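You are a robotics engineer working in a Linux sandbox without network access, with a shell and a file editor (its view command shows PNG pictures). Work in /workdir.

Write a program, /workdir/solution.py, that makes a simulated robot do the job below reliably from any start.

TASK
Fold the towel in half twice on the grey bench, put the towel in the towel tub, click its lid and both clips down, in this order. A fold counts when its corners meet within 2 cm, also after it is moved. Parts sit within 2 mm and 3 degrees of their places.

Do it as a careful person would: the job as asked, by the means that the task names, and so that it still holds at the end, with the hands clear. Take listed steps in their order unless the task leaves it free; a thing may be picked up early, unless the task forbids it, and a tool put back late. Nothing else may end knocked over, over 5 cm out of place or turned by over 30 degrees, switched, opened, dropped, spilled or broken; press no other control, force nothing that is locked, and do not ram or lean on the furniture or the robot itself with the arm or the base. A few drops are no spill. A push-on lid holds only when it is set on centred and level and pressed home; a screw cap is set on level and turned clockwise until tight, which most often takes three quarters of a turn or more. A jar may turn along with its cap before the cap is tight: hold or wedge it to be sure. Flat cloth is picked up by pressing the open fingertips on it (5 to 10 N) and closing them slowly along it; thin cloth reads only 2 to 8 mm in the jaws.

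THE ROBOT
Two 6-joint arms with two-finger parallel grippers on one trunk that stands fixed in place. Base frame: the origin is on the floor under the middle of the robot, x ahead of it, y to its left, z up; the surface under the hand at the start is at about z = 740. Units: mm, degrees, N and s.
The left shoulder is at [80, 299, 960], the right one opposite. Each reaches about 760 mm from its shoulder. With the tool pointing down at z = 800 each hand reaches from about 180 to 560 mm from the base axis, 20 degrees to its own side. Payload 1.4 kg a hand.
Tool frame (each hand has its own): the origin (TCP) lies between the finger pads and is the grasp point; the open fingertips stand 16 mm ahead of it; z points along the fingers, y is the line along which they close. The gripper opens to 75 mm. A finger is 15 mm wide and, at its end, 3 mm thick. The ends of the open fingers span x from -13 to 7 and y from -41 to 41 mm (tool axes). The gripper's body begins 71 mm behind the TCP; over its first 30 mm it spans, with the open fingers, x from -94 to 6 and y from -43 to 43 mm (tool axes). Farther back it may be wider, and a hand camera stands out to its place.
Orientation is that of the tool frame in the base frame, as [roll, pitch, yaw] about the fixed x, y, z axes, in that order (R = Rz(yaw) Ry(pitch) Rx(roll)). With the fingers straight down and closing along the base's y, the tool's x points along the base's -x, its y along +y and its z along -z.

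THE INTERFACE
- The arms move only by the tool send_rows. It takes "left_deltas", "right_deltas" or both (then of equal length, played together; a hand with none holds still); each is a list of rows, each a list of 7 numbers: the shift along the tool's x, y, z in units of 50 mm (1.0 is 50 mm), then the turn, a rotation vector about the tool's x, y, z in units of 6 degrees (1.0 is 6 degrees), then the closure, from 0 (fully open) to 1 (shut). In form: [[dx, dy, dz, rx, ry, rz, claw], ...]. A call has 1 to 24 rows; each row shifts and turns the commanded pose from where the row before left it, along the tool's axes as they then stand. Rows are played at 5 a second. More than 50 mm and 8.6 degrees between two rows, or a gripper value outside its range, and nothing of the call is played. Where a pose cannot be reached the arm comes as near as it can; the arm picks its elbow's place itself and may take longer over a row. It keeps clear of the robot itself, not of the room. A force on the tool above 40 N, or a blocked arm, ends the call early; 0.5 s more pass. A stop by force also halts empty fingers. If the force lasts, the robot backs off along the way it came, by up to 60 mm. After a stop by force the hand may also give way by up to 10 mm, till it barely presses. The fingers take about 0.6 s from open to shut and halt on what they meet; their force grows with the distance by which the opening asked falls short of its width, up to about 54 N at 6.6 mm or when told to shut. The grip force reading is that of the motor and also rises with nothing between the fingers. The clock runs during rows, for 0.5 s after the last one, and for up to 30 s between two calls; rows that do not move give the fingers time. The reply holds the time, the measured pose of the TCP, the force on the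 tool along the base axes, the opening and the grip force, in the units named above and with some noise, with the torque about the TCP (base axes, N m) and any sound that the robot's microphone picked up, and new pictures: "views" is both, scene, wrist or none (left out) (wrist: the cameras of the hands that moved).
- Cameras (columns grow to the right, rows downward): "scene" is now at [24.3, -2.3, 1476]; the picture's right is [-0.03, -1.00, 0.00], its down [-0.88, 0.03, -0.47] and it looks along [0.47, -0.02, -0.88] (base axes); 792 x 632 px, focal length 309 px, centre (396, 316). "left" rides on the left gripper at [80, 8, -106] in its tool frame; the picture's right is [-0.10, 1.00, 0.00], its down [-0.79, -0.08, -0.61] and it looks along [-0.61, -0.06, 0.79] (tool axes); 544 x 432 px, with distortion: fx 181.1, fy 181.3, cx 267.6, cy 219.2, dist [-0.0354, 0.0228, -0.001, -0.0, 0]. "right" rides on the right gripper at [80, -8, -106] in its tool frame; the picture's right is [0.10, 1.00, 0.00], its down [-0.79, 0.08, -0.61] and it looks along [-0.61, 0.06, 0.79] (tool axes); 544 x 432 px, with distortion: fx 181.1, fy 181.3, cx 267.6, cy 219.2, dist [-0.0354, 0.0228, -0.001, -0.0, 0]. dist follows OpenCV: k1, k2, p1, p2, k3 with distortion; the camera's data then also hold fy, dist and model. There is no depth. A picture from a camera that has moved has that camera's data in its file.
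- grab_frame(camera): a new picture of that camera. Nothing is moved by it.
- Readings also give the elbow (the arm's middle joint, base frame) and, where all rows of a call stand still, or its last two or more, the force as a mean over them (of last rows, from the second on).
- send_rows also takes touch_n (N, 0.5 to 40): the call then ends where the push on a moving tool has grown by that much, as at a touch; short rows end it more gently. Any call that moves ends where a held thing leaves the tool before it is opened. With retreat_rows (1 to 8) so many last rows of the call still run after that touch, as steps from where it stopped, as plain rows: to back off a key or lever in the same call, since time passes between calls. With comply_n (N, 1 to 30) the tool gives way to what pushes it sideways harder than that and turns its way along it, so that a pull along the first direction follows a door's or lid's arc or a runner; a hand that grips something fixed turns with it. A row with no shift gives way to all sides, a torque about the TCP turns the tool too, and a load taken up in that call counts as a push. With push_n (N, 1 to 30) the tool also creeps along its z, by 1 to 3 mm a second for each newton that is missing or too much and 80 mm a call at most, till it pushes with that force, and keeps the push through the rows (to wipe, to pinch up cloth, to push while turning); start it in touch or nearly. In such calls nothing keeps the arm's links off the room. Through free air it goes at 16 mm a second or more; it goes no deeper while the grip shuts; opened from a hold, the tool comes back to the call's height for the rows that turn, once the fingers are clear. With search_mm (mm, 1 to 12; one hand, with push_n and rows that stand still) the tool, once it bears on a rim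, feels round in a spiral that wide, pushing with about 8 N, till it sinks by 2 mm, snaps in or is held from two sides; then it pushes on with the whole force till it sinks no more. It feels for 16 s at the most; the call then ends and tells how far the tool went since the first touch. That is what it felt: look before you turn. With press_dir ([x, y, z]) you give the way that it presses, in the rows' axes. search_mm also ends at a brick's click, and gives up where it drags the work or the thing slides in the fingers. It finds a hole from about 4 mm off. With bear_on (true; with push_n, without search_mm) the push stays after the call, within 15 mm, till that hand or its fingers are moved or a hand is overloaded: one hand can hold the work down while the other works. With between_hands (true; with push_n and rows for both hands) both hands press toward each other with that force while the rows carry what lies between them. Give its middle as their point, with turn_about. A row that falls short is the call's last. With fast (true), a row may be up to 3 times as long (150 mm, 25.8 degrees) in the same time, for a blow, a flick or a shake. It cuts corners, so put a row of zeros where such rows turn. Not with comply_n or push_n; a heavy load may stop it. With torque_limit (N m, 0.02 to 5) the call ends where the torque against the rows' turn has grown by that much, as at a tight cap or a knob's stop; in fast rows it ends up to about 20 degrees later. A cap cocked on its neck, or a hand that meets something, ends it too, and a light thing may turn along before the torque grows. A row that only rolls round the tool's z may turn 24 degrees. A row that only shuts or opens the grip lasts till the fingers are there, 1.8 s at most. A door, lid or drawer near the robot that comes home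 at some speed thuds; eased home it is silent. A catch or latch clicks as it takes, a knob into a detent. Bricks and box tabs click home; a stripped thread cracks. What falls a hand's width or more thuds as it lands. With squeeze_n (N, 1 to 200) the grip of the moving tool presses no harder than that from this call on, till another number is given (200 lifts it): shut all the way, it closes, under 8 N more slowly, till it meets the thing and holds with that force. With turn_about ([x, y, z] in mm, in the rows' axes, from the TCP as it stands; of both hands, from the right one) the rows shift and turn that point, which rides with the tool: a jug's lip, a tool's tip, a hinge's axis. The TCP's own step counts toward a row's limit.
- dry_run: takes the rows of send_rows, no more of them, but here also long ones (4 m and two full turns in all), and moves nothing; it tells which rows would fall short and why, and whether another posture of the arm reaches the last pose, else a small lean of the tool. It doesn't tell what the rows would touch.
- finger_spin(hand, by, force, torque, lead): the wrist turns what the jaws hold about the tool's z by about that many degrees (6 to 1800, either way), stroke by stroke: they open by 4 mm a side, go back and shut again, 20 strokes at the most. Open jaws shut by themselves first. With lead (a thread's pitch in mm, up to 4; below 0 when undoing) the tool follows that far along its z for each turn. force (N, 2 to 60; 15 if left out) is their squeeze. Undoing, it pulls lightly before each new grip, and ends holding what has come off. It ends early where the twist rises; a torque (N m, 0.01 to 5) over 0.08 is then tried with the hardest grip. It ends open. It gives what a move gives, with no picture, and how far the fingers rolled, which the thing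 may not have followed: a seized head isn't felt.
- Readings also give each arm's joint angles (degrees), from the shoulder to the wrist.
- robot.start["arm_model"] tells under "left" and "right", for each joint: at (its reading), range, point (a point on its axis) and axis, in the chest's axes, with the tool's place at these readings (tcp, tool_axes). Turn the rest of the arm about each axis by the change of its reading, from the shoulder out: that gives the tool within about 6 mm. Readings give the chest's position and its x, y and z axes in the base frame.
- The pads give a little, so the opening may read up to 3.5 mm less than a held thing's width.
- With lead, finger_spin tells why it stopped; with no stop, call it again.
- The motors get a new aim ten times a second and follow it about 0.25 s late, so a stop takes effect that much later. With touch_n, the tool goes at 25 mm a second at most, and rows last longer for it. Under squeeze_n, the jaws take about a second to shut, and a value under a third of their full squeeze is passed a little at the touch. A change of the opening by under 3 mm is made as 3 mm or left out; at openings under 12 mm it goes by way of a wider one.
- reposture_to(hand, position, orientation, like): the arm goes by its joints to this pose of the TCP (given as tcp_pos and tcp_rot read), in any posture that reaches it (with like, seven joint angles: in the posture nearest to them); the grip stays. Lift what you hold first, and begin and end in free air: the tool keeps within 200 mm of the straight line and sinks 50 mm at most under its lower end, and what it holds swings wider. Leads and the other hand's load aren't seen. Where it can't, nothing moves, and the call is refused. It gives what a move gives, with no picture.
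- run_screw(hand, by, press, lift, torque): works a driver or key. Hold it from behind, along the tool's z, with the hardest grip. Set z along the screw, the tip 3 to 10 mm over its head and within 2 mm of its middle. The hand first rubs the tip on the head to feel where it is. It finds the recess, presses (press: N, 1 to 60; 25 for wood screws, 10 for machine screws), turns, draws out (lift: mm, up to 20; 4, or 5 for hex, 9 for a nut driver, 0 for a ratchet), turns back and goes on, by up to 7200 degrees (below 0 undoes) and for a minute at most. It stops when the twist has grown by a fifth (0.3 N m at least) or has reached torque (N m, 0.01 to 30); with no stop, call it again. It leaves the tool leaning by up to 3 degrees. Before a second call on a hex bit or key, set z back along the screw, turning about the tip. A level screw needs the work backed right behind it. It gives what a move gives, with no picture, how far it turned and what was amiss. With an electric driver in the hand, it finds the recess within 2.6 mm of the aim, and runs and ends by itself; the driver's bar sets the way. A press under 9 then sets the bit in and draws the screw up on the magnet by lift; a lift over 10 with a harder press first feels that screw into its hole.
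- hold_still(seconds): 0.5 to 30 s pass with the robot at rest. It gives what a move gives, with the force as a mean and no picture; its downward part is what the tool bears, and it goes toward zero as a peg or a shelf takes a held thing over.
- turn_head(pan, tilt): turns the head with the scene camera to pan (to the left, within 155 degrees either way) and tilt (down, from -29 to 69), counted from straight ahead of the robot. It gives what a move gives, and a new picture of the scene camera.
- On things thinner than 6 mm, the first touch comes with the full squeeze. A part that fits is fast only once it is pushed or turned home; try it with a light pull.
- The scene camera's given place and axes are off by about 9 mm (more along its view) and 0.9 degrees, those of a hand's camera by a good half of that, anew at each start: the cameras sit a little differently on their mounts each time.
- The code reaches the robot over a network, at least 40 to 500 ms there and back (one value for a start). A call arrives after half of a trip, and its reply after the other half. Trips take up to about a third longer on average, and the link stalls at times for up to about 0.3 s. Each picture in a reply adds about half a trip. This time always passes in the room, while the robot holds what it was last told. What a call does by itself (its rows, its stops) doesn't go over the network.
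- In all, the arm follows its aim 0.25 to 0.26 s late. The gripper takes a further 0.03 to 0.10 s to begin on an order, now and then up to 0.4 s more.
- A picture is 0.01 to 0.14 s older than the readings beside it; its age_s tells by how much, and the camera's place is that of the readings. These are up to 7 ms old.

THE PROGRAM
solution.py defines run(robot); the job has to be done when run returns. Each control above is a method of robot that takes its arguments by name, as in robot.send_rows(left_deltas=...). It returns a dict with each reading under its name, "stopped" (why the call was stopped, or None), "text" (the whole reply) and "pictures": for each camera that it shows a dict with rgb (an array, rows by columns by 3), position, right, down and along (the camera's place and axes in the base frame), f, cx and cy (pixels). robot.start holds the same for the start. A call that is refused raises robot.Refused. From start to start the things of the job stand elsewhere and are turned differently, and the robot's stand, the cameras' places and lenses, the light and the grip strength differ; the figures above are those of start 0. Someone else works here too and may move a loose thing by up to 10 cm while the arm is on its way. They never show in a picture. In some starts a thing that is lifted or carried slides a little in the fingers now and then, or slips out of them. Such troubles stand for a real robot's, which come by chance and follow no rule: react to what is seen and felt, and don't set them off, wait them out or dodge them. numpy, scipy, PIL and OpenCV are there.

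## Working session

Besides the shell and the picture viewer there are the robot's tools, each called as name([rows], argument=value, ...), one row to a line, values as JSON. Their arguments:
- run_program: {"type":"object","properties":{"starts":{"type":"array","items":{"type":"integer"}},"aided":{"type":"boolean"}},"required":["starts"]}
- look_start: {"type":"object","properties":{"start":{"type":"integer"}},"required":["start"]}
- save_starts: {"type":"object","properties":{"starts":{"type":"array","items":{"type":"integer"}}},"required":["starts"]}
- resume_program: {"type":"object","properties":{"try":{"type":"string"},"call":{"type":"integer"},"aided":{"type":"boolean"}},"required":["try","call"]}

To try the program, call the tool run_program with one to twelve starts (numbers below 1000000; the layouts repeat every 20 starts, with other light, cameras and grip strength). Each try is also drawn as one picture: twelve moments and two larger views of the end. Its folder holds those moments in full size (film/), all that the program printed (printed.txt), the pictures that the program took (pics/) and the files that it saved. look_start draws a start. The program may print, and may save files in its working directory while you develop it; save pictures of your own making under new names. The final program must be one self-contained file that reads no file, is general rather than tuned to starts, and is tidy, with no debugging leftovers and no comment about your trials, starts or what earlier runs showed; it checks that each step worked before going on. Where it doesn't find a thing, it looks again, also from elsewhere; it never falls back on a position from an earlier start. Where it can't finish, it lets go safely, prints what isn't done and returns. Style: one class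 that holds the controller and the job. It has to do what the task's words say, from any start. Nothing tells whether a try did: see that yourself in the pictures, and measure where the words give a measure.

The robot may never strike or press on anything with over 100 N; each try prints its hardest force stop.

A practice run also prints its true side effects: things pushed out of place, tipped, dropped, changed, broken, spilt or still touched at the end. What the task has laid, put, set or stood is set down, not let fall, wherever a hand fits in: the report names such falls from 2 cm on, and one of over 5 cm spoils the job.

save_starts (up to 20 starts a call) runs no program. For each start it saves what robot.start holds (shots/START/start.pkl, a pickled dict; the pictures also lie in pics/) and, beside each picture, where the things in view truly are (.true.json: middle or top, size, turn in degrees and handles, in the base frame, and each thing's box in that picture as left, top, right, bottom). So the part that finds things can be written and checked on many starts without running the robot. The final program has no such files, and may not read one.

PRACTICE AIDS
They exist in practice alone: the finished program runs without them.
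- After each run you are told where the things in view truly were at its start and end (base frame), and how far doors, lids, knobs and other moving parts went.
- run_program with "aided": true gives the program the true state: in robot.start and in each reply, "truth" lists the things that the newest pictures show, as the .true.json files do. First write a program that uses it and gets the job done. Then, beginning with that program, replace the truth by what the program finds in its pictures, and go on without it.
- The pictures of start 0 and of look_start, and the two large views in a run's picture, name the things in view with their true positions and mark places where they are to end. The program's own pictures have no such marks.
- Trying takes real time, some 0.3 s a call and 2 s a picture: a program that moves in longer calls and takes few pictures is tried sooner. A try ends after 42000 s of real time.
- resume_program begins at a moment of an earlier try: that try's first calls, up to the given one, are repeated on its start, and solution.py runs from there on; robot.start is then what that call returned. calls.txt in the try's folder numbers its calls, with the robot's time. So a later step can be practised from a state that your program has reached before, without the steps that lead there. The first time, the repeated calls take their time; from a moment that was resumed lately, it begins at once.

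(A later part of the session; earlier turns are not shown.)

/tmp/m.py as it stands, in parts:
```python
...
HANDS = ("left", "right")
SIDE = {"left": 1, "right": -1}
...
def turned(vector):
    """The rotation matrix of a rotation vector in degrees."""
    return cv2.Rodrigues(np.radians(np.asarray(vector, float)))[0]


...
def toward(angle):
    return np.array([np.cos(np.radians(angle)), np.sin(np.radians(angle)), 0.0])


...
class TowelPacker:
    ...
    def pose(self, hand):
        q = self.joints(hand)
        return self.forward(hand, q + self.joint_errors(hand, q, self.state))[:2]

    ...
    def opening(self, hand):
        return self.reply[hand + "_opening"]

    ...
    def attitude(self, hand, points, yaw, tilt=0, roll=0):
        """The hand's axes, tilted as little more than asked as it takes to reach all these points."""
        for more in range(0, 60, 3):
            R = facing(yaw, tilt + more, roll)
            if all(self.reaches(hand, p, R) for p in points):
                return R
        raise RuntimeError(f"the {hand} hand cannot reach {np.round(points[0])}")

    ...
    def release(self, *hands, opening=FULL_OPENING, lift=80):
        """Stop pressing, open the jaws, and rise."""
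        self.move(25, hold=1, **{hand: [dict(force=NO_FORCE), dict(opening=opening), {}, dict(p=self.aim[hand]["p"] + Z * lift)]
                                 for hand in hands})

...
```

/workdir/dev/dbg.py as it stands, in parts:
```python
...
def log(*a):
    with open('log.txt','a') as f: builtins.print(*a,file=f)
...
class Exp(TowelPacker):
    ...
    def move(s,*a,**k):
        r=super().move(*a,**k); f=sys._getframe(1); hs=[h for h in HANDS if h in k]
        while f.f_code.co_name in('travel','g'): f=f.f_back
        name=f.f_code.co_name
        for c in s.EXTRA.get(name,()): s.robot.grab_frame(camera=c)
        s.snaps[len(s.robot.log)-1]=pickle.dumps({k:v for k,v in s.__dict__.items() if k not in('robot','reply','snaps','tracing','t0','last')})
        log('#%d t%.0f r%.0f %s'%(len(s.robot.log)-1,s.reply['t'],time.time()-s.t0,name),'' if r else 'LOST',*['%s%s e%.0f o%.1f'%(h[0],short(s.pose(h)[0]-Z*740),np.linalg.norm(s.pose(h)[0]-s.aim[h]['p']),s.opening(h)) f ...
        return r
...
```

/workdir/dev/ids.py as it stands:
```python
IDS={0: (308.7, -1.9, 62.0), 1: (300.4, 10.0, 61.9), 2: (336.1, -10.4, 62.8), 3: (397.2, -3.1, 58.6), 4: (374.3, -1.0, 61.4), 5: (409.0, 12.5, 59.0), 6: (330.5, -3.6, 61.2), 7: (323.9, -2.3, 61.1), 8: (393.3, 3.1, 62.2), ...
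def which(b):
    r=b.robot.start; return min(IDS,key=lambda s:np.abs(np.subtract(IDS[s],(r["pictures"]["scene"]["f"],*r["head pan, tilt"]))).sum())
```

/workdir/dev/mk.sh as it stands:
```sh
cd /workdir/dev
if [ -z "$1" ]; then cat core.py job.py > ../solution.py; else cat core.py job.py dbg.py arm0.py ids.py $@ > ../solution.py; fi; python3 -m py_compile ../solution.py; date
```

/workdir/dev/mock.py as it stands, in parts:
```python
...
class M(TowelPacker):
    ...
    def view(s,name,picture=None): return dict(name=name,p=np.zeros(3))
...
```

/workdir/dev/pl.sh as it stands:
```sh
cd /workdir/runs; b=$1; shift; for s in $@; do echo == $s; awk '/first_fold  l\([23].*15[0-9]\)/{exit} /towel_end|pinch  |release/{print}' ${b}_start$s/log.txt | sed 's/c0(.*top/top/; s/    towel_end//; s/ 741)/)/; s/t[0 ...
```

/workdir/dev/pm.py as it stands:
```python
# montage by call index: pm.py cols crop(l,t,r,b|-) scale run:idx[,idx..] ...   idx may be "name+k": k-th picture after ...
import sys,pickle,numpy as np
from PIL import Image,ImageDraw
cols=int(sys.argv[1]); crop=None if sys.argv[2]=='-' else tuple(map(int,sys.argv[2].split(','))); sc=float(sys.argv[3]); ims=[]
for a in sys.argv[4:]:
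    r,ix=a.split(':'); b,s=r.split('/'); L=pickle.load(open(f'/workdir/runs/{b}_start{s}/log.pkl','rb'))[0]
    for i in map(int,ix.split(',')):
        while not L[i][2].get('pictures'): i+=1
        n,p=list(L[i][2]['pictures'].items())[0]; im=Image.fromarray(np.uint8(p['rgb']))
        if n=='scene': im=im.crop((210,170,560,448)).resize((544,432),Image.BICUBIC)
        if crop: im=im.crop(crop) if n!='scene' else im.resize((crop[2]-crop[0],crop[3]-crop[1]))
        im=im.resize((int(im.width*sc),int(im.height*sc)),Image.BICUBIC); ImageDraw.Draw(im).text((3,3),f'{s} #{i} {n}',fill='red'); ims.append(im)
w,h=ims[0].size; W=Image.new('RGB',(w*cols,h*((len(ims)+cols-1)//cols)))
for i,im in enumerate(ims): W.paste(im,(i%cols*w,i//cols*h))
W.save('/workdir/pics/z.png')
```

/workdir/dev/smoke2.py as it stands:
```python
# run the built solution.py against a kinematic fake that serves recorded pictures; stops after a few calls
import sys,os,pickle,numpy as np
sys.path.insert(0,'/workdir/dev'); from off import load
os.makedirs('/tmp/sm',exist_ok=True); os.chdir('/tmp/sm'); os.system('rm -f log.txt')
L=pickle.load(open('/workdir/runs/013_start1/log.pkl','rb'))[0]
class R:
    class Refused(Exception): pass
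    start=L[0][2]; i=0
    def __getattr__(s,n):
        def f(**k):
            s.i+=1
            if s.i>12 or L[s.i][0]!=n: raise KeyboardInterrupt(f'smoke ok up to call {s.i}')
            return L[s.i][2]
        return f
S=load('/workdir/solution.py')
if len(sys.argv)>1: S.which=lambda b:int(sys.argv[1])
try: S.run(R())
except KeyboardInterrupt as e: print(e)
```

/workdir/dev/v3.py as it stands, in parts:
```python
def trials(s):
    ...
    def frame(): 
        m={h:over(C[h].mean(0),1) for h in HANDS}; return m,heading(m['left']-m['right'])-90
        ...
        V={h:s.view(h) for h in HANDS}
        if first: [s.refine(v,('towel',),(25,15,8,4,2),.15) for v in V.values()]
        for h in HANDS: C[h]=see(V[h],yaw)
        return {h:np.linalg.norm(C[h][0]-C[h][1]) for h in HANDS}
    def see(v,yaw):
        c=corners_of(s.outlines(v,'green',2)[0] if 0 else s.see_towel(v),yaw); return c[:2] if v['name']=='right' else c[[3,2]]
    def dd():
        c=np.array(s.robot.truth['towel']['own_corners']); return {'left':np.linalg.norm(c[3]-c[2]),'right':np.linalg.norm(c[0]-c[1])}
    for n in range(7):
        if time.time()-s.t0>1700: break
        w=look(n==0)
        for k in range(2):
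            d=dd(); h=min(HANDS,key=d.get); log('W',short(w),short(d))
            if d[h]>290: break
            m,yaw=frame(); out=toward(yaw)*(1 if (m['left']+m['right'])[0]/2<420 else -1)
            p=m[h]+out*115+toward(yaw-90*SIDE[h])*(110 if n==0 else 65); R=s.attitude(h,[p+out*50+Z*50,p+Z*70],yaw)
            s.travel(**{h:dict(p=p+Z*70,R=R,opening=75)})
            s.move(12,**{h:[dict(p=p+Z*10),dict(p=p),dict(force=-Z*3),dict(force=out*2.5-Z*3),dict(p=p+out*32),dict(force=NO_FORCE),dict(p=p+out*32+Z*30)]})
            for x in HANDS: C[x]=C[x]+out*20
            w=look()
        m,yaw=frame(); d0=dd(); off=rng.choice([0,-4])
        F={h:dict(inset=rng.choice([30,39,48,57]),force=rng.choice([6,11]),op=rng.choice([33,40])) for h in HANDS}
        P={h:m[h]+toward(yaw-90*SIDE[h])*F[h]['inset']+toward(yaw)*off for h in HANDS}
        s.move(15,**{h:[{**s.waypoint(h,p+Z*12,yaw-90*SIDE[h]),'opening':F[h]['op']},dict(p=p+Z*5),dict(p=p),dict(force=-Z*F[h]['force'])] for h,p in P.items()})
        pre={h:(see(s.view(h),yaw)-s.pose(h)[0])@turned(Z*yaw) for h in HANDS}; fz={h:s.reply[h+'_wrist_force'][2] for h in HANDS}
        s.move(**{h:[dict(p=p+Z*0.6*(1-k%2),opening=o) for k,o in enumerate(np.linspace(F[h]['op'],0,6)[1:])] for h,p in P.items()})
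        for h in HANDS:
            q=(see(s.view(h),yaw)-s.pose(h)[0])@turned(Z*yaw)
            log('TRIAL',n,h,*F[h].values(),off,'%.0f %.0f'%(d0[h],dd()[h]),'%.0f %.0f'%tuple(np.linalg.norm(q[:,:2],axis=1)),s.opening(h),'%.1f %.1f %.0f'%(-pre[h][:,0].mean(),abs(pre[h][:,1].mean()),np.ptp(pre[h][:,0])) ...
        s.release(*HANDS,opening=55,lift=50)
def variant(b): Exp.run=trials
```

```bash
cd /workdir/dev; for s in 0 1 10 19 9; do echo $s $(grep "release\|^W" ../runs/016_start$s/log.txt | sed 's/.*release.*| d \([0-9]* [0-9]*\).*/; \1:/; s/W {left:\([0-9]*\) right:\([0-9]*\)} {left:\([0-9]*\) right:\([0-9]*\)}/L\1,\3 R\2,\4/' | cut -c1-40); done; grep -n "release" ../runs/016_start0/log.txt | cut -c1-20 | head -4; python3 pm.py 4 60,70,490,300 0.95 016/0:9,10,15,16,19,20,29,30 016/9:9,12,15,19
```

```text
0 L291,295 R279,280 L292,295 R297,296 ; 292 293: L289,293 R292,292 ; 291 295: L291,295 R292,291 ; 294 293: L288,293 R294,294 ; 295 294: L290,294 R295,295 ; 296 284: L282,284 R296,296 L286,290 R296,296 ; 295 281: L277,281 R296,295 L287,291 R297,296 ; 294 279:
1 L292,295 R279,280 L293,296 R295,295 ; 290 292: L291,292 R290,290 ; 296 294: L293,294 R295,296 ; 294 294: L293,295 R295,295 ; 296 282: L279,282 R295,297 L287,291 R296,295 ; 297 288: L287,288 R297,297 L284,285 R296,297 ; 285 291: L290,292 R286,286 L289,292 R292,290 ; 290 288:
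10 L292,295 R281,281 L294,295 R279,281 ; 292 293: L293,293 R292,292 ; 293 295: L294,295 R293,293 ; 296 296: L296,296 R295,296 ; 290 296: L295,296 R290,290 ; 294 291: L291,291 R295,294 ; 291 296: L296,297 R291,291 ; 288 275:
19 L293,295 R280,280 L291,295 R295,296 ; 294 294: L291,295 R294,295 ; 294 293: L290,293 R293,294 ; 293 297: L293,297 R292,293 ; 294 290: L287,290 R295,295 ; 295 289: L286,289 R295,295 L287,291 R294,294 ; 296 290: L287,290 R295,296 ; 295 294:
9 L292,295 R282,280 L292,295 R299,297 ; 293 285: L284,285 R296,293 L287,292 R296,293 ; 294 284: L281,284 R296,294 L285,291 R294,292 ; 294 289: L287,289 R297,295 L289,292 R292,290 ; 294 282: L279,282 R296,295 L285,290 R297,292 ; 293 288: L287,288 R300,294 L285,287 R294,293 ; 293 290: L289,291 R295,294 ; 295 273:
18:#17 t41 r435 rele
25:#27 t58 r705 rele
32:#37 t70 r916 rele
39:#47 t83 r1107 rel
```

View /workdir/pics/z.png

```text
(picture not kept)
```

```bash
cd /workdir/dev; python3 - <<'E'
s=open('v3.py').read()
i=s.index("        m,yaw=frame(); d0=dd()"); j=s.index("def variant")
s=s[:i]+'''        m,yaw=frame(); d0=dd(); op,st,roll,lead=[(40,8,0,0),(26,4.4,0,0),(36,7.2,2.5,0),(36,7.2,-2.5,0),(36,3.6,0,0),(26,8.7,0,0),(36,7.2,0,1),(20,5,0,0)][n]
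        P={h:m[h]+toward(yaw-90*SIDE[h])*39 for h in HANDS}
        s.move(15,**{h:[dict(p=p+Z*12,R=turned(toward(yaw+90)*roll)@s.attitude(h,[p],yaw-90*SIDE[h]),opening=op),dict(p=p+Z*5),dict(p=p),dict(force=-Z*8)] for h,p in P.items()})
        def rr(): return {h:(see(s.view(h),yaw)-s.pose(h)[0])@turned(Z*yaw) for h in HANDS}
        H=[rr()]; O=np.linspace(op,0,round(op/st)+1); i0=len(s.robot.log)
        for k in range(1,len(O)+lead):
            s.move(**{h:dict(p=p+Z*0.6*(k%2),opening=O[min(len(O)-1,k-lead*(h=='right'))]) for h,p in P.items()})
            if st>7 or k%2==0 or k==len(O)-1: H.append(rr())
        for h in HANDS:
            log('TRIAL',n,i0,h[0],(op,st,roll,lead),'%.0f>%.0f'%(d0[h],dd()[h]),s.opening(h),*['%.0f/%.0f'%tuple(np.linalg.norm(q[h][:,:2],axis=1)) for q in H])
        s.release(*HANDS,opening=55,lift=50)
'''+s[j:]
s=s.replace("range(7)","range(8)").replace("if d[h]>290","if d[h]>289").replace("(110 if n==0 else 65)","(110 if n==0 else 100)")
open('v4.py','w').write(s)
E
sh mk.sh v4.py; python3 smoke2.py; tail -2 /tmp/sm/log.txt | cut -c1-200
```

```text
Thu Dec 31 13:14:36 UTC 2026
smoke ok up to call 12
W {left:293 right:296} {left:296 right:294}
#11 t27 r3 trials  l(410 41 2.1) e12 o40.0 r(422 -246 2.3) e3 o40.0 | 
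```

```bash
cd /workdir/dev && cat core.py && cat v4.py && cat mk.sh
```

```text
"""Fold the towel twice, put it in its tub, and close the tub's lid and both clips."""
import re

import cv2
import numpy as np
from scipy import ndimage
from scipy.linalg import block_diag
from scipy.spatial.transform import Rotation

HANDS = ("left", "right")
SIDE = {"left": 1, "right": -1}
X, Y, Z = np.eye(3)
DOWN = np.diag([-1.0, 1.0, -1.0])
NO_FORCE = np.zeros(3)

# The robot. Lengths are in mm, angles in degrees, forces in N.
JOINTS = [0, 1, 3, 4, 5, 6]
STIFFNESS = np.array([80, 80, 80, 10, 10, 10]) * 1000 * np.pi / 180
LEAST_BEND = (-180, -180, 22, -180, 10, -180)
TIP = 16.0
FULL_OPENING = 75.0
EMPTY = 0.8
CAMERA_MOUNT = {"left": (79.53, 7.81, -105.61), "right": (79.56, -7.79, -106.62)}
# Edges of the left gripper that its camera sees: the jaw they ride on, and their ends (tool frame, open).
GRIPPER_EDGES = np.array([
    (-1, 6.4, -44.4, -10.8, 6.4, -62.2, -54.0), (-1, -8.0, -37.4, 12.0, -53.7, -39.9, -39.5),
    (-1, 6.2, -40.4, 12.9, 6.2, -43.7, -5.5), (-1, -1.9, -62.2, -62.0, -36.4, -62.4, -61.8),
    (1, 6.2, 43.0, -7.1, 6.0, 59.1, -45.8), (1, -4.9, 37.3, 15.6, -45.5, 39.3, -30.1),
    (1, 6.1, 40.8, 11.7, 6.1, 44.4, -8.8), (1, 4.7, 61.7, -50.8, 4.2, 62.2, -64.6),
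    (1, 6.9, 24.9, -64.0, 6.8, 6.5, -64.0), (0, -0.7, -17.9, -70.4, -0.9, 0.0, -70.4),
    (0, -22.7, -36.9, -85.7, -44.8, -36.9, -85.7), (0, -28.5, 36.8, -85.8, -70.0, 37.0, -85.6)])

# The things of the job.
BENCH = 740.0
BENCH_THICKNESS = 29.0
TOWEL = (295.0, 358.0)
LID_SIZE = (234.0, 218.0, 16.0)
LID_PROFILE = ((0, 2), (0, 10), (1, 12), (3, 13))
HANDLE_GRIP = 21.0
CLIP_PIVOT = (119.0, 10.0)
CLIP_END = (154.0, 35.0)
SEAT = 49.0
TUB_RIM = (223.0, 207.0, 11.5)
TUB_WALL = 3.0
TUB_HEIGHT = 58.0

# How the towel is handled.
PINCH_INSET = {"left": 30.0, "right": 40.0}
PINCH_OPENING = 40.0
PINCH_FORCE = 7.0
STRIP_INSET = 5.0
HEM_DEPTH = 46.0
FOLD_ROLL = 30.0
SLIDE_FORCE = 4.0
OVERHANG = 18.0
PACKET_GRIP = 60.0
PACKET_SQUEEZE = 200
SWEEP = (0, 16, 30)
LAY_ROLL = 20.0

# What is estimated from the pictures, with how far each figure may be off before any is seen.
ARM_DOUBT = (1.0, 1.5, 2.0, 2.0, 1.5, 2.5, 0.5, 0.5, 0.5, 0.5)
DOUBTS = {"scene": (10, 10, 14, 1, 1, 1), "left": ARM_DOUBT, "right": ARM_DOUBT,
          "lid": (40, 40, 0.1, 0.05, 0.05, 8), "tub": (40, 40, 8)}
JOINT_PLAY = 0.2


def unit(v):
    v = np.asarray(v, float)
    return v / (np.linalg.norm(v, axis=-1, keepdims=True) + 1e-12)


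def turned(vector):
    """The rotation matrix of a rotation vector in degrees."""
    return cv2.Rodrigues(np.radians(np.asarray(vector, float)))[0]


def turn_of(matrix):
    """The rotation vector, in degrees, of a rotation matrix."""
    return np.degrees(Rotation.from_matrix(matrix).as_rotvec())


def heading(v):
    return np.degrees(np.arctan2(v[1], v[0]))


def toward(angle):
    return np.array([np.cos(np.radians(angle)), np.sin(np.radians(angle)), 0.0])


def wrapped(angle, period):
    return (angle + period / 2) % period - period / 2


def facing(yaw=0.0, tilt=0.0, roll=0.0):
    """Fingers down, swung forward by tilt and to the left by roll, with the whole hand turned by yaw."""
    return turned(Z * yaw) @ turned(X * roll) @ turned(Y * -tilt) @ DOWN


def over(point, height):
    return np.array([point[0], point[1], BENCH + height])


def rounded_rectangle(length, width, radius, per_side=24):
    """Points round a rounded rectangle, and their outward normals."""
    points, normals = [], []
    for k in range(4):
        a, b = (length, width) if k % 2 == 0 else (width, length)
        quarter = turned(Z * 90 * k)
        for t in np.linspace(-1, 1, per_side):
            points.append(quarter @ [a / 2, t * (b / 2 - radius), 0])
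            normals.append(quarter @ X)
        for angle in (18, 36, 54, 72):
            points.append(quarter @ ([a / 2 - radius, b / 2 - radius, 0] + radius * toward(angle)))
            normals.append(quarter @ toward(angle))
    return np.array(points), np.array(normals)


def project(cam, points):
    local = (np.asarray(points, float) - cam["p"]) @ cam["R"]
    depth = np.maximum(local[..., 2], 1.0)
    x, y = local[..., 0] / depth, local[..., 1] / depth
    k1, k2, p1, p2, _ = cam["D"]
    r = x * x + y * y
    gain = 1 + k1 * r + k2 * r * r
    u = x * gain + 2 * p1 * x * y + p2 * (r + 2 * x * x)
    v = y * gain + p1 * (r + 2 * y * y) + 2 * p2 * x * y
    return np.stack([u, v], -1) * np.diag(cam["K"])[:2] + cam["K"][:2, 2]


def on_plane(cam, pixels, z):
    """Where the rays through these pixels meet the level plane at z."""
    flat = cv2.undistortPointsIter(np.asarray(pixels, float).reshape(-1, 1, 2), cam["K"], cam["D"],
                                   None, None, (3, 30, 1e-6)).reshape(-1, 2)
    rays = np.c_[flat, np.ones(len(flat))] @ cam["R"].T
    return cam["p"] + rays * ((z - cam["p"][2]) / np.minimum(rays[:, 2], -0.01))[:, None]


def sample(image, pixels):
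    if image.ndim == 3:
        return np.stack([sample(image[..., k], pixels) for k in range(3)], -1)
    return ndimage.map_coordinates(image, [pixels[..., 1], pixels[..., 0]], order=1, mode="nearest")


def in_picture(cam, pixels, margin=4):
    size = np.array(cam["image"].shape[1::-1])
    return ((pixels > margin) & (pixels < size - 1 - margin)).all(-1)


def white_balanced(rgb):
    """The picture with its grey parts made neutral and brought to a brightness of about 128."""
    image = rgb.astype(np.float32)
    some = image[::3, ::3].reshape(-1, 3)
    level = some.mean(1)
    grey = some[(level > 60) & (some.max(1) < 250) & (np.ptp(some, axis=1) < 0.25 * level)]
    if len(grey) < 100:
        return image
    cast = np.median(grey / grey.mean(1, keepdims=True), 0)
    return image / cast * np.float32(128 / np.median(grey))


def tint(colours, name):
    """How much of the named colour each pixel has; over 1 where it plainly has it."""
    r, g, b = np.moveaxis(colours + 4, -1, 0)
    if name == "green":
        return np.minimum((g / r - 1) / 0.2, (g / b - 1) / 0.1)
    if name == "blue":
        return np.minimum(np.minimum((b / r - 1) / 0.4, (b / g - 1) / 0.2), (b - r) / 18)
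    return np.minimum(np.minimum((g / b - 1) / 0.4, (g / r - 0.6) / 0.08), r / g)


def patches(view, colour):
    """The pixels round each sizeable patch of this colour, anticlockwise, the largest patch first."""
    mask = (tint(cv2.GaussianBlur(view["image"], (0, 0), 0.8), colour) > 1).astype(np.uint8)
    mask = cv2.morphologyEx(mask, cv2.MORPH_OPEN, np.ones((3, 3), np.uint8))
    found = sorted(cv2.findContours(mask, cv2.RETR_EXTERNAL, cv2.CHAIN_APPROX_NONE)[0], key=cv2.contourArea)[::-1]
    return [patch[:, 0] for patch in found if cv2.contourArea(patch) > max(150, cv2.contourArea(found[0]) / 12)]


def area(outline):
    return cv2.contourArea(np.float32(outline[:, :2]))


def extent(outline, origin, yaw, lane):
    """How far an outline reaches from the origin, backward and forward along yaw, within a lane this wide."""
    local = (outline - origin) @ turned(Z * yaw)
    inside = local[np.abs(local[:, 1]) < lane / 2, 0]
    return (inside.min(), inside.max()) if len(inside) else (np.nan, np.nan)


def corners_of(outline, yaw):
    """The near right, far right, far left and near left corner of an outline, looking along yaw."""
    return outline[(outline @ np.transpose([toward(yaw + a) for a in (-135, -45, 45, 135)])).argmax(0)]


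def peak(strength, offsets, border):
    """The offset of each row's highest value, between samples, and that value (0 where it is no peak)."""
    j = strength[:, border:-border].argmax(1) + border
    before, top, after = (strength[np.arange(len(j)), j + k] for k in (-1, 0, 1))
    shift = np.clip(0.5 * (before - after) / (before - 2 * top + after - 1e-9), -1, 1)
    return offsets[j] + shift * (offsets[1] - offsets[0]), top * (top >= np.maximum(before, after))


def across(cam, points, tangents):
    """The pixels of points on an outline that runs anticlockwise, and its outward normals in the picture."""
    pixels = project(cam, points)
    along = unit(project(cam, points + tangents) - pixels)
    return pixels, along[:, ::-1] * [-1, 1]


def colour_edges(cam, pixels, normals, reach, colour):
    """Where, along each normal, the colour gives way to the grey of bench, wall or tub."""
    offsets = np.arange(-reach - 3, reach + 3.1, 0.5)
    strips = sample(cam["image"], pixels[:, None] + normals[:, None] * offsets[:, None])
    chroma = strips @ {"blue": (-1, 0, 1), "green": (-0.6, 1, -0.4), "yellow": (0.5, 0.5, -1)}[colour]
    offset, strength = peak(-ndimage.gaussian_filter1d(chroma, 1.6, axis=1, order=1), offsets, 6)
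    found = pixels + normals * offset[:, None]
    inner, outer = sample(cam["image"], found - 3 * normals), sample(cam["image"], found + 3.5 * normals)
    grey = (np.ptp(outer, axis=1) < 0.2 * outer.mean(1)) & (outer.mean(1) > 60)
    return found, (strength > 0) & (tint(inner, colour) > 1) & grey & in_picture(cam, found)


def bright_lines(cam, pixels, normals, reach, widths):
    """Where, along each normal, a pale line of about this width in pixels stands out."""
    offsets = np.arange(-reach - 1, reach + 1.1, 0.5)
    grey = cv2.GaussianBlur(cam["image"].min(2), (0, 0), 0.6)
    side = (widths / 2 + 1.5)[:, None]
    before, middle, after = (sample(grey, pixels[:, None] + normals[:, None] * (offsets + k * side)[..., None])
                             for k in (-1, 0, 1))
    offset, strength = peak(ndimage.gaussian_filter1d(middle - np.maximum(before, after), 1, axis=1), offsets, 2)
    found = pixels + normals * offset[:, None]
    return found, (strength > 4) & (sample(grey, found) > 90) & in_picture(cam, found)


def robust_step(misses, x, active, prior, information, tolerance):
    """One linearised, outlier-proof least-squares step; gives the new x, its information, and the misses."""
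    r = misses(x)
    slopes = np.zeros((len(r), len(x)))
    for k in active:
        slopes[:, k] = (misses(x + 1e-3 * (np.arange(len(x)) == k)) - r) / 1e-3
    step = np.zeros(len(x))
    for width in tolerance * np.array([8, 4, 2, 1.5, 1, 1, 1]):
        weighted = slopes.T / (1 + ((r + slopes @ step) / width) ** 2) ** 2
        total = weighted @ slopes + information
        step = -np.linalg.solve(total, weighted @ r + information @ (x - prior))
    return x + step, total, r + slopes @ step


class TowelPacker:
    """The controller and the job. Poses are those of the fingertips, where they truly are."""

    def __init__(self, robot):
        self.robot = robot
        self.reply = robot.start
        chest = np.array(robot.start["chest position"], float)
        self.arms = {}
        for hand in HANDS:
            model = robot.start["arm_model"][hand]
            axes = turned(turn_of(np.array(model["tool_axes"]).T))
            self.arms[hand] = dict(
                at=np.array(model["at"])[JOINTS], range=np.array(model["range"])[JOINTS],
                points=np.array(model["point"])[JOINTS] + chest, axes=unit(model["axis"])[JOINTS],
                tip=model["tcp"] + chest + TIP * axes[:, 2], R=axes)
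        ends = np.cumsum([len(d) for d in DOUBTS.values()])
        self.slots = {name: np.arange(end - len(DOUBTS[name]), end) for name, end in zip(DOUBTS, ends)}
        self.state = np.zeros(ends[-1])
        self.covariance = np.diag(np.concatenate(list(DOUBTS.values())) ** 2.0)
        self.mounts, self.sent, self.aim = {}, {}, {}
        self.heard = ""
        self.tracing = self.bench = self.homes = self.grip = self.held = None
        self.strip, self.packet, self.drape, self.drape_tilt = {}, None, None, None
        for hand in HANDS:
            self.take_over(hand, robot.start[hand + "_opening"])

    # ---- Kinematics ----

    def forward(self, hand, q):
        """The fingertips' pose at these joint angles, with each joint's point and axis."""
        arm = self.arms[hand]
        R, shift, points, axes = np.eye(3), np.zeros(3), [], []
        for point, axis, angle in zip(arm["points"], arm["axes"], q - arm["at"]):
            points.append(R @ point + shift)
            axes.append(R @ axis)
            R = R @ turned(axis * angle)
            shift = points[-1] - R @ point
        return R @ arm["tip"] + shift, R @ arm["R"], np.array(points), np.array(axes)

    def inverse(self, hand, p, R, q):
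        """The joint angles near q that give this pose, and by how much they miss it; the hand's lean gives way first."""
        low, high = np.maximum(self.arms[hand]["range"][:, 0] + 3, LEAST_BEND), self.arms[hand]["range"][:, 1] - 3
        for _ in range(40):
            now, axes_now, points, axes = self.forward(hand, q)
            miss = np.r_[p - now, 70 * np.radians(turn_of(R @ axes_now.T))]
            slopes = np.vstack([np.cross(axes, now - points).T, 70 * axes.T])
            for _ in range(2):
                step = np.degrees(np.linalg.solve(slopes.T @ slopes + 9 * np.eye(6), slopes.T @ miss))
                slopes[:, ((q <= low) & (step < 0)) | ((q >= high) & (step > 0))] = 0
            if np.abs(step).max() < 0.005:
                break
            q = np.clip(q + step * min(1, 20 / np.abs(step).max()), low, high)
        return q, np.linalg.norm(miss)

    def read_pose(self, hand):
        R = Rotation.from_euler("xyz", self.reply[hand + "_tcp_rot"], degrees=True).as_matrix()
        return self.reply[hand + "_tcp_pos"] + TIP * R[:, 2], R

    def joints(self, hand):
        return self.inverse(hand, *self.read_pose(hand), np.array(self.reply[hand + "_joint angles"])[JOINTS])[0]

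    def joint_errors(self, hand, q, state):
        """True joint angles less the read ones: an offset each, and a sag under the arm's weight."""
        tip, R, points, axes = self.forward(hand, q)
        levers = -np.cross(axes, tip - R @ [40, 0, 120] - points)[1:5, 2] / [300, 300, 100, 100]
        figures = state[self.slots[hand]]
        return figures[:6] + np.r_[0, figures[6:] * levers, 0]

    def pose(self, hand):
        q = self.joints(hand)
        return self.forward(hand, q + self.joint_errors(hand, q, self.state))[:2]

    # ---- Motion ----

    def take_over(self, hand, opening):
        """Go on from where the hand is, as the robot does at the start and after a stop."""
        self.sent[hand] = self.read_pose(hand)
        p, R = self.pose(hand)
        self.aim[hand] = dict(p=p, R=R, opening=opening, force=NO_FORCE)

    def order(self, hand, aim, q):
        """The pose to ask for so that the soft arm stands at the aim and pushes with the aim's force."""
        q, _ = self.inverse(hand, aim["p"], aim["R"], q)
        tip, _, points, axes = self.forward(hand, q)
        wound = np.cross(axes, tip - points) @ aim["force"] / STIFFNESS
        return self.forward(hand, q - self.joint_errors(hand, q, self.state) + wound)[:2], q

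    def move(self, step=30.0, turn=7.0, hold=0, squeeze=None, **paths):
        """Lead the named hands through their waypoints; what a waypoint leaves out stays.

        Gives False where a hand loses what it holds on the way."""
< truncated lines 341-351 >
...         aims.append({h: {key: turned(turns[h] * t) @ value if key == "R" else value + (new[h][key] - value) * t
                                 for key, value in old[h].items()} for h in paths})
        aims = aims[1:] + aims[-1:] * hold
        while aims:
            played = self.play(aims[:24], dict(squeeze_n=squeeze) if squeeze else {})
            if self.reply["stopped"]:
                if "left the tool" not in self.reply["text"]:
                    raise RuntimeError(f"the arm was stopped: {self.reply['stopped']}")
                if min(map(self.opening, paths)) < EMPTY:
                    return False
            aims = aims[played:] or aims[-1:] * bool(self.reply["stopped"])
        return True

    def play(self, aims, options):
        """Send one call's worth of aims. Gives how many of them were played."""
        rows = {}
        for hand in aims[0]:
            q, rows[hand + "_deltas"] = self.joints(hand), []
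            p, R = self.sent[hand]
            for aim in aims:
                (to_p, to_R), q = self.order(hand, aim[hand], q)
                shift, turn = R.T @ (to_p - TIP * to_R[:, 2] - p) + TIP * Z, turn_of(R.T @ to_R)
                part = 1 / max(1, np.linalg.norm(shift) / 49.5, np.linalg.norm(turn) / 8.5)
                claw = np.clip(1 - aim[hand]["opening"] / FULL_OPENING, 0, 1)
                rows[hand + "_deltas"].append(np.r_[shift * part / 50, turn * part / 6, claw].tolist())
                tcp, R = p + R @ (shift * part - TIP * Z), R @ turned(turn * part)
                p = tcp + TIP * R[:, 2]
            self.sent[hand], self.aim[hand] = (p, R), aims[-1][hand]
        self.reply = self.robot.send_rows(**rows, **options)
        self.heard += " ".join(re.findall(r"heard.*", self.reply["text"]))
        cut = re.search(r"(?:stopped in|out of reach.*?) row (\d+)", self.reply["text"])
        if cut or self.reply["stopped"]:
            for hand in aims[0]:
                self.take_over(hand, self.aim[hand]["opening"])
        return max(1, int(cut[1])) if cut else len(aims)

    def opening(self, hand):
        return self.reply[hand + "_opening"]

    def reaches(self, hand, p, R):
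        q, miss = self.inverse(hand, p, R, np.array([0, 30, 80, 60, 90, 0.0]))
        return miss < 0.5 and q[2] > 28 and abs(q[3]) < 78 and 15 < q[4] < 165 and abs(q[5]) < 110

    def attitude(self, hand, points, yaw, tilt=0, roll=0):
        """The hand's axes, tilted as little more than asked as it takes to reach all these points."""
        for more in range(0, 60, 3):
            R = facing(yaw, tilt + more, roll)
            if all(self.reaches(hand, p, R) for p in points):
                return R
        raise RuntimeError(f"the {hand} hand cannot reach {np.round(points[0])}")

    def waypoint(self, hand, p, yaw, tilt=0, roll=0):
        return dict(p=p, R=self.attitude(hand, [p], yaw, tilt, roll), force=NO_FORCE)

    def travel(self, **goals):
        """Go to these waypoints over everything that stands on the bench, and come to rest."""
        paths = {}
        for hand, goal in goals.items():
            start = self.aim[hand]["p"]
            level = max(start[2], goal["p"][2], BENCH + min(130, np.linalg.norm(goal["p"] - start)))
            paths[hand] = [dict(p=np.r_[start[:2], min(level, BENCH + 130)] if start[2] < BENCH + 130 else start),
                           {**goal, "p": np.r_[goal["p"][:2], min(level, goal["p"][2] + 70)]}, goal]
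        self.move(45, 8, hold=1, **paths)

    def park(self, *hands):
        self.travel(**{hand: dict(p=np.array([260, 560 * SIDE[hand], 980.0]), R=facing(50 * SIDE[hand])) for hand in hands})

    def release(self, *hands, opening=FULL_OPENING, lift=80):
        """Stop pressing, open the jaws, and rise."""
        self.move(25, hold=1, **{hand: [dict(force=NO_FORCE), dict(opening=opening), {}, dict(p=self.aim[hand]["p"] + Z * lift)]
                                 for hand in hands})

    # ---- Cameras ----

    def view(self, name, picture=None):
        """A picture of the named camera, a new one unless it is given, with what is needed to place it."""
        picture = picture or self.robot.grab_frame(camera=name)["pictures"][name]
        K = np.array([[picture["f"], 0, picture["cx"]], [0, picture.get("fy", picture["f"]), picture["cy"]], [0, 0, 1]])
        R = turned(turn_of(np.array([picture["right"], picture["down"], picture["along"]]).T))
        view = dict(name=name, K=K, D=np.array(picture.get("dist", [0] * 5), float), R=R,
                    p=np.array(picture["position"], float), image=white_balanced(picture["rgb"]))
        if name in HANDS:
            view.update(q=self.joints(name), play=np.zeros(6))
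            if name not in self.mounts:
                self.find_mount(view)
        return view

    def camera(self, view, state=None):
        """The view, placed where its camera truly was."""
        state = np.r_[self.state, view.get("play", np.zeros(6))] if state is None else state
        name = view["name"]
        if name == "scene":
            error = state[self.slots[name]]
            return {**view, "p": view["p"] + view["R"] @ error[:3], "R": view["R"] @ turned(error[3:])}
        p, R = self.forward(name, view["q"] + self.joint_errors(name, view["q"], state) + state[-6:])[:2]
        return {**view, "p": p + R @ self.mounts[name][0], "R": R @ self.mounts[name][1]}

    def find_mount(self, view):
        """Find how a hand's camera sits on it from the edges of the gripper in its picture."""
        hand = view["name"]
        R, p = self.read_pose(hand)[1].T @ view["R"], np.array(CAMERA_MOUNT[hand])
        jaws = GRIPPER_EDGES[:, :1] * Y * (self.reply[hand + "_opening"] - FULL_OPENING) / 2
        mirror = (1, 1, 1) if hand == "left" else (1, -1, 1)
        first, last = (GRIPPER_EDGES[:, 1:4] + jaws) * mirror, (GRIPPER_EDGES[:, 4:] + jaws) * mirror
        points, tangents = np.linspace(first, last, 7).reshape(-1, 3), np.tile(unit(last - first), (7, 1))
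        image = np.sqrt(view["image"] * 255)

        def placed(x):
            return {**view, "p": p + x[:3], "R": turned(x[3:]) @ R}

        normals = across(placed(np.zeros(6)), points, tangents)[1]
        down, right = np.gradient(cv2.GaussianBlur(image, (0, 0), 1.5), axis=(0, 1))
        shifts = np.stack(np.meshgrid(*[np.arange(-14.4, 14.5, 1.2)] * 3), -1).reshape(-1, 3)
        pixels = np.rint(project(placed(np.zeros(6)), points - shifts[:, None])).astype(int)
        u, v = np.moveaxis(np.clip(pixels, 0, np.array(image.shape[1::-1]) - 1), -1, 0)
        contrast = np.linalg.norm(right[v, u] * normals[:, :1] + down[v, u] * normals[:, 1:], axis=-1)
        x = np.r_[shifts[np.minimum(contrast, 15).sum(1).argmax()], 0, 0, 0]
        for reach in (4, 3, 2, 1.5):
            pixels, normals = across(placed(x), points, tangents)
            offsets = np.arange(-reach - 2, reach + 2.1, 0.5)
            strips = sample(image, pixels[:, None] + normals[:, None] * offsets[:, None])
            slope = np.linalg.norm(ndimage.gaussian_filter1d(strips, 1.6, axis=1, order=1), axis=-1)
            offset, strength = peak(slope, offsets, 4)
            x = robust_step(lambda x: (((project(placed(x), points) - pixels) * normals).sum(1) - offset)[strength > 3] * 2,
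                            x, range(6), 0, np.diag(np.array([4, 4, 4, 0.35, 0.35, 0.35]) ** -2.0), reach)[0]
        self.mounts[hand] = (placed(x)["p"] - TIP * Z, placed(x)["R"])

    def outlines(self, view, colour, height):
        """The outlines of the patches of this colour, laid on the plane so high over the bench."""
        return [on_plane(self.camera(view), patch, BENCH + height) for patch in patches(view, colour)]

    # ---- The estimate of cameras, arms and things ----

    def suppose(self, name, value, doubt=None):
        """Forget what was known of a thing, and start again from a rough place."""
        slot = self.slots[name]
        self.state[slot] = value
        self.covariance[slot, :] = self.covariance[:, slot] = 0
        self.covariance[slot, slot] = np.square(doubt or DOUBTS[name])

    def lid_pose(self, state=None):
        """The middle of the lid's underside, and its axes, of which x runs from clip to clip."""
        x, y, height, roll, pitch, yaw = (self.state if state is None else state)[self.slots["lid"]]
        return over((x, y), height), turned((roll, pitch, 0)) @ turned(Z * yaw)

    def lid_edges(self, cam, state, reach):
        ring, outward = rounded_rectangle(*LID_SIZE)
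        rings = np.array([ring - outward * inset + Z * height for inset, height in LID_PROFILE])
        p, R = self.lid_pose(state)
        normals = across(cam, rings[0] @ R.T + p, np.cross(Z, outward) @ R.T)[1]
        outermost = (project(cam, rings @ R.T + p) * normals).sum(2).argmax(0)
        local = rings[outermost, np.arange(len(ring))]

        def model(state):
            p, R = self.lid_pose(state)
            return local @ R.T + p

        return model, normals, *colour_edges(cam, project(cam, model(state)), normals, reach, "blue"), 1.0

    def tub_pose(self, state=None):
        """The middle of the tub's rim, and its axes, of which x runs from catch to catch."""
        x, y, yaw = (self.state if state is None else state)[self.slots["tub"]]
        return over((x, y), TUB_HEIGHT), turned(Z * yaw)

    def tub_edges(self, cam, state, reach):
        ring, outward = rounded_rectangle(*TUB_RIM)

        def model(state, local=ring):
            p, R = self.tub_pose(state)
            return local @ R.T + p

        pixels, normals = across(cam, model(state), np.cross(Z, outward) @ self.tub_pose(state)[1].T)
        widths = np.abs(((project(cam, model(state, ring + TUB_WALL * outward)) - pixels) * normals).sum(1))
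        return model, normals, *bright_lines(cam, pixels, normals, reach, widths), 1.0

    def towel_edges(self, cam, state, reach):
        view, traced, normals = self.tracing

        def model(state, pixels=traced):
            return on_plane(self.camera(view, state), pixels, BENCH + 1.5)

        pixels, normals = across(cam, model(state), model(state, traced + normals[:, ::-1] * [1, -1]) - model(state))
        return model, normals, *colour_edges(cam, pixels, normals, reach, "green"), 3.0

    def refine(self, view, things, reaches, enough=0.2):
        """Fit the things' outlines to a picture. Where enough of one fits, learn from it and give that share, else 0."""
        prior = np.r_[self.state, np.zeros(6)]
        information = block_diag(np.linalg.inv(self.covariance), np.eye(6) / JOINT_PLAY ** 2)
        active = np.concatenate([slot for name, slot in self.slots.items() if name in ("scene", view["name"], *things)]
                                + [len(self.state) + np.arange(6)])
        state = prior
        for reach in reaches:
            cam, parts = self.camera(view, state), []
            for name in things:
                model, normals, found, good, roughness = getattr(self, name + "_edges")(cam, state, reach)
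                points = model(state)
                per_mm = np.linalg.norm([((project(cam, points + axis) - project(cam, points)) * normals).sum(1)
                                         for axis in (X, Y, Z)], axis=0)
                parts.append((model, good, found[good], (normals / np.hypot(1.0, roughness * per_mm)[:, None])[good]))

            def misses(state):
                cam = self.camera(view, state)
                return np.concatenate([((project(cam, model(state)[good]) - found) * scaled).sum(1)
                                       for model, good, found, scaled in parts])

            state, total, rest = robust_step(misses, state, active, prior, information, max(reach / 4, 0.8))
        rests = np.split(rest, np.cumsum([part[1].sum() for part in parts]))
        share = max((np.abs(r) < 0.7).sum() / len(part[1]) for r, part in zip(rests, parts))
        if share < enough:
            return 0
        self.state, view["play"] = state[:-6], state[-6:]
        self.covariance = np.linalg.inv(total)[:-6, :-6]
        return share
def trials(s):
    rng=np.random.default_rng(which(s)+100); s.survey()
    corners=corners_of(s.see_towel(s.tracing[0]),0)
    C={'right':corners[:2],'left':corners[[3,2]]}
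    def frame(): 
        m={h:over(C[h].mean(0),1) for h in HANDS}; return m,heading(m['left']-m['right'])-90
    def look(first=False):
        m,yaw=frame()
        s.travel(**{h:{**s.waypoint(h,m[h]+toward(yaw-90*SIDE[h])*42+Z*50,yaw-90*SIDE[h]),'opening':40} for h in HANDS})
        V={h:s.view(h) for h in HANDS}
        if first: [s.refine(v,('towel',),(25,15,8,4,2),.15) for v in V.values()]
        for h in HANDS: C[h]=see(V[h],yaw)
        return {h:np.linalg.norm(C[h][0]-C[h][1]) for h in HANDS}
    def see(v,yaw):
        c=corners_of(s.outlines(v,'green',2)[0] if 0 else s.see_towel(v),yaw); return c[:2] if v['name']=='right' else c[[3,2]]
    def dd():
        c=np.array(s.robot.truth['towel']['own_corners']); return {'left':np.linalg.norm(c[3]-c[2]),'right':np.linalg.norm(c[0]-c[1])}
    for n in range(8):
        if time.time()-s.t0>1700: break
        w=look(n==0)
        for k in range(2):
            d=dd(); h=min(HANDS,key=d.get); log('W',short(w),short(d))
            if d[h]>289: break
            m,yaw=frame(); out=toward(yaw)*(1 if (m['left']+m['right'])[0]/2<420 else -1)
            p=m[h]+out*115+toward(yaw-90*SIDE[h])*(110 if n==0 else 100); R=s.attitude(h,[p+out*50+Z*50,p+Z*70],yaw)
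            s.travel(**{h:dict(p=p+Z*70,R=R,opening=75)})
            s.move(12,**{h:[dict(p=p+Z*10),dict(p=p),dict(force=-Z*3),dict(force=out*2.5-Z*3),dict(p=p+out*32),dict(force=NO_FORCE),dict(p=p+out*32+Z*30)]})
            for x in HANDS: C[x]=C[x]+out*20
            w=look()
        m,yaw=frame(); d0=dd(); op,st,roll,lead=[(40,8,0,0),(26,4.4,0,0),(36,7.2,2.5,0),(36,7.2,-2.5,0),(36,3.6,0,0),(26,8.7,0,0),(36,7.2,0,1),(20,5,0,0)][n]
        P={h:m[h]+toward(yaw-90*SIDE[h])*39 for h in HANDS}
        s.move(15,**{h:[dict(p=p+Z*12,R=turned(toward(yaw+90)*roll)@s.attitude(h,[p],yaw-90*SIDE[h]),opening=op),dict(p=p+Z*5),dict(p=p),dict(force=-Z*8)] for h,p in P.items()})
        def rr(): return {h:(see(s.view(h),yaw)-s.pose(h)[0])@turned(Z*yaw) for h in HANDS}
        H=[rr()]; O=np.linspace(op,0,round(op/st)+1); i0=len(s.robot.log)
        for k in range(1,len(O)+lead):
            s.move(**{h:dict(p=p+Z*0.6*(k%2),opening=O[min(len(O)-1,k-lead*(h=='right'))]) for h,p in P.items()})
            if st>7 or k%2==0 or k==len(O)-1: H.append(rr())
        for h in HANDS:
            log('TRIAL',n,i0,h[0],(op,st,roll,lead),'%.0f>%.0f'%(d0[h],dd()[h]),s.opening(h),*['%.0f/%.0f'%tuple(np.linalg.norm(q[h][:,:2],axis=1)) for q in H])
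        s.release(*HANDS,opening=55,lift=50)
def variant(b): Exp.run=trials
cd /workdir/dev
if [ -z "$1" ]; then cat core.py job.py > ../solution.py; else cat core.py job.py dbg.py arm0.py ids.py $@ > ../solution.py; fi; python3 -m py_compile ../solution.py; date
```

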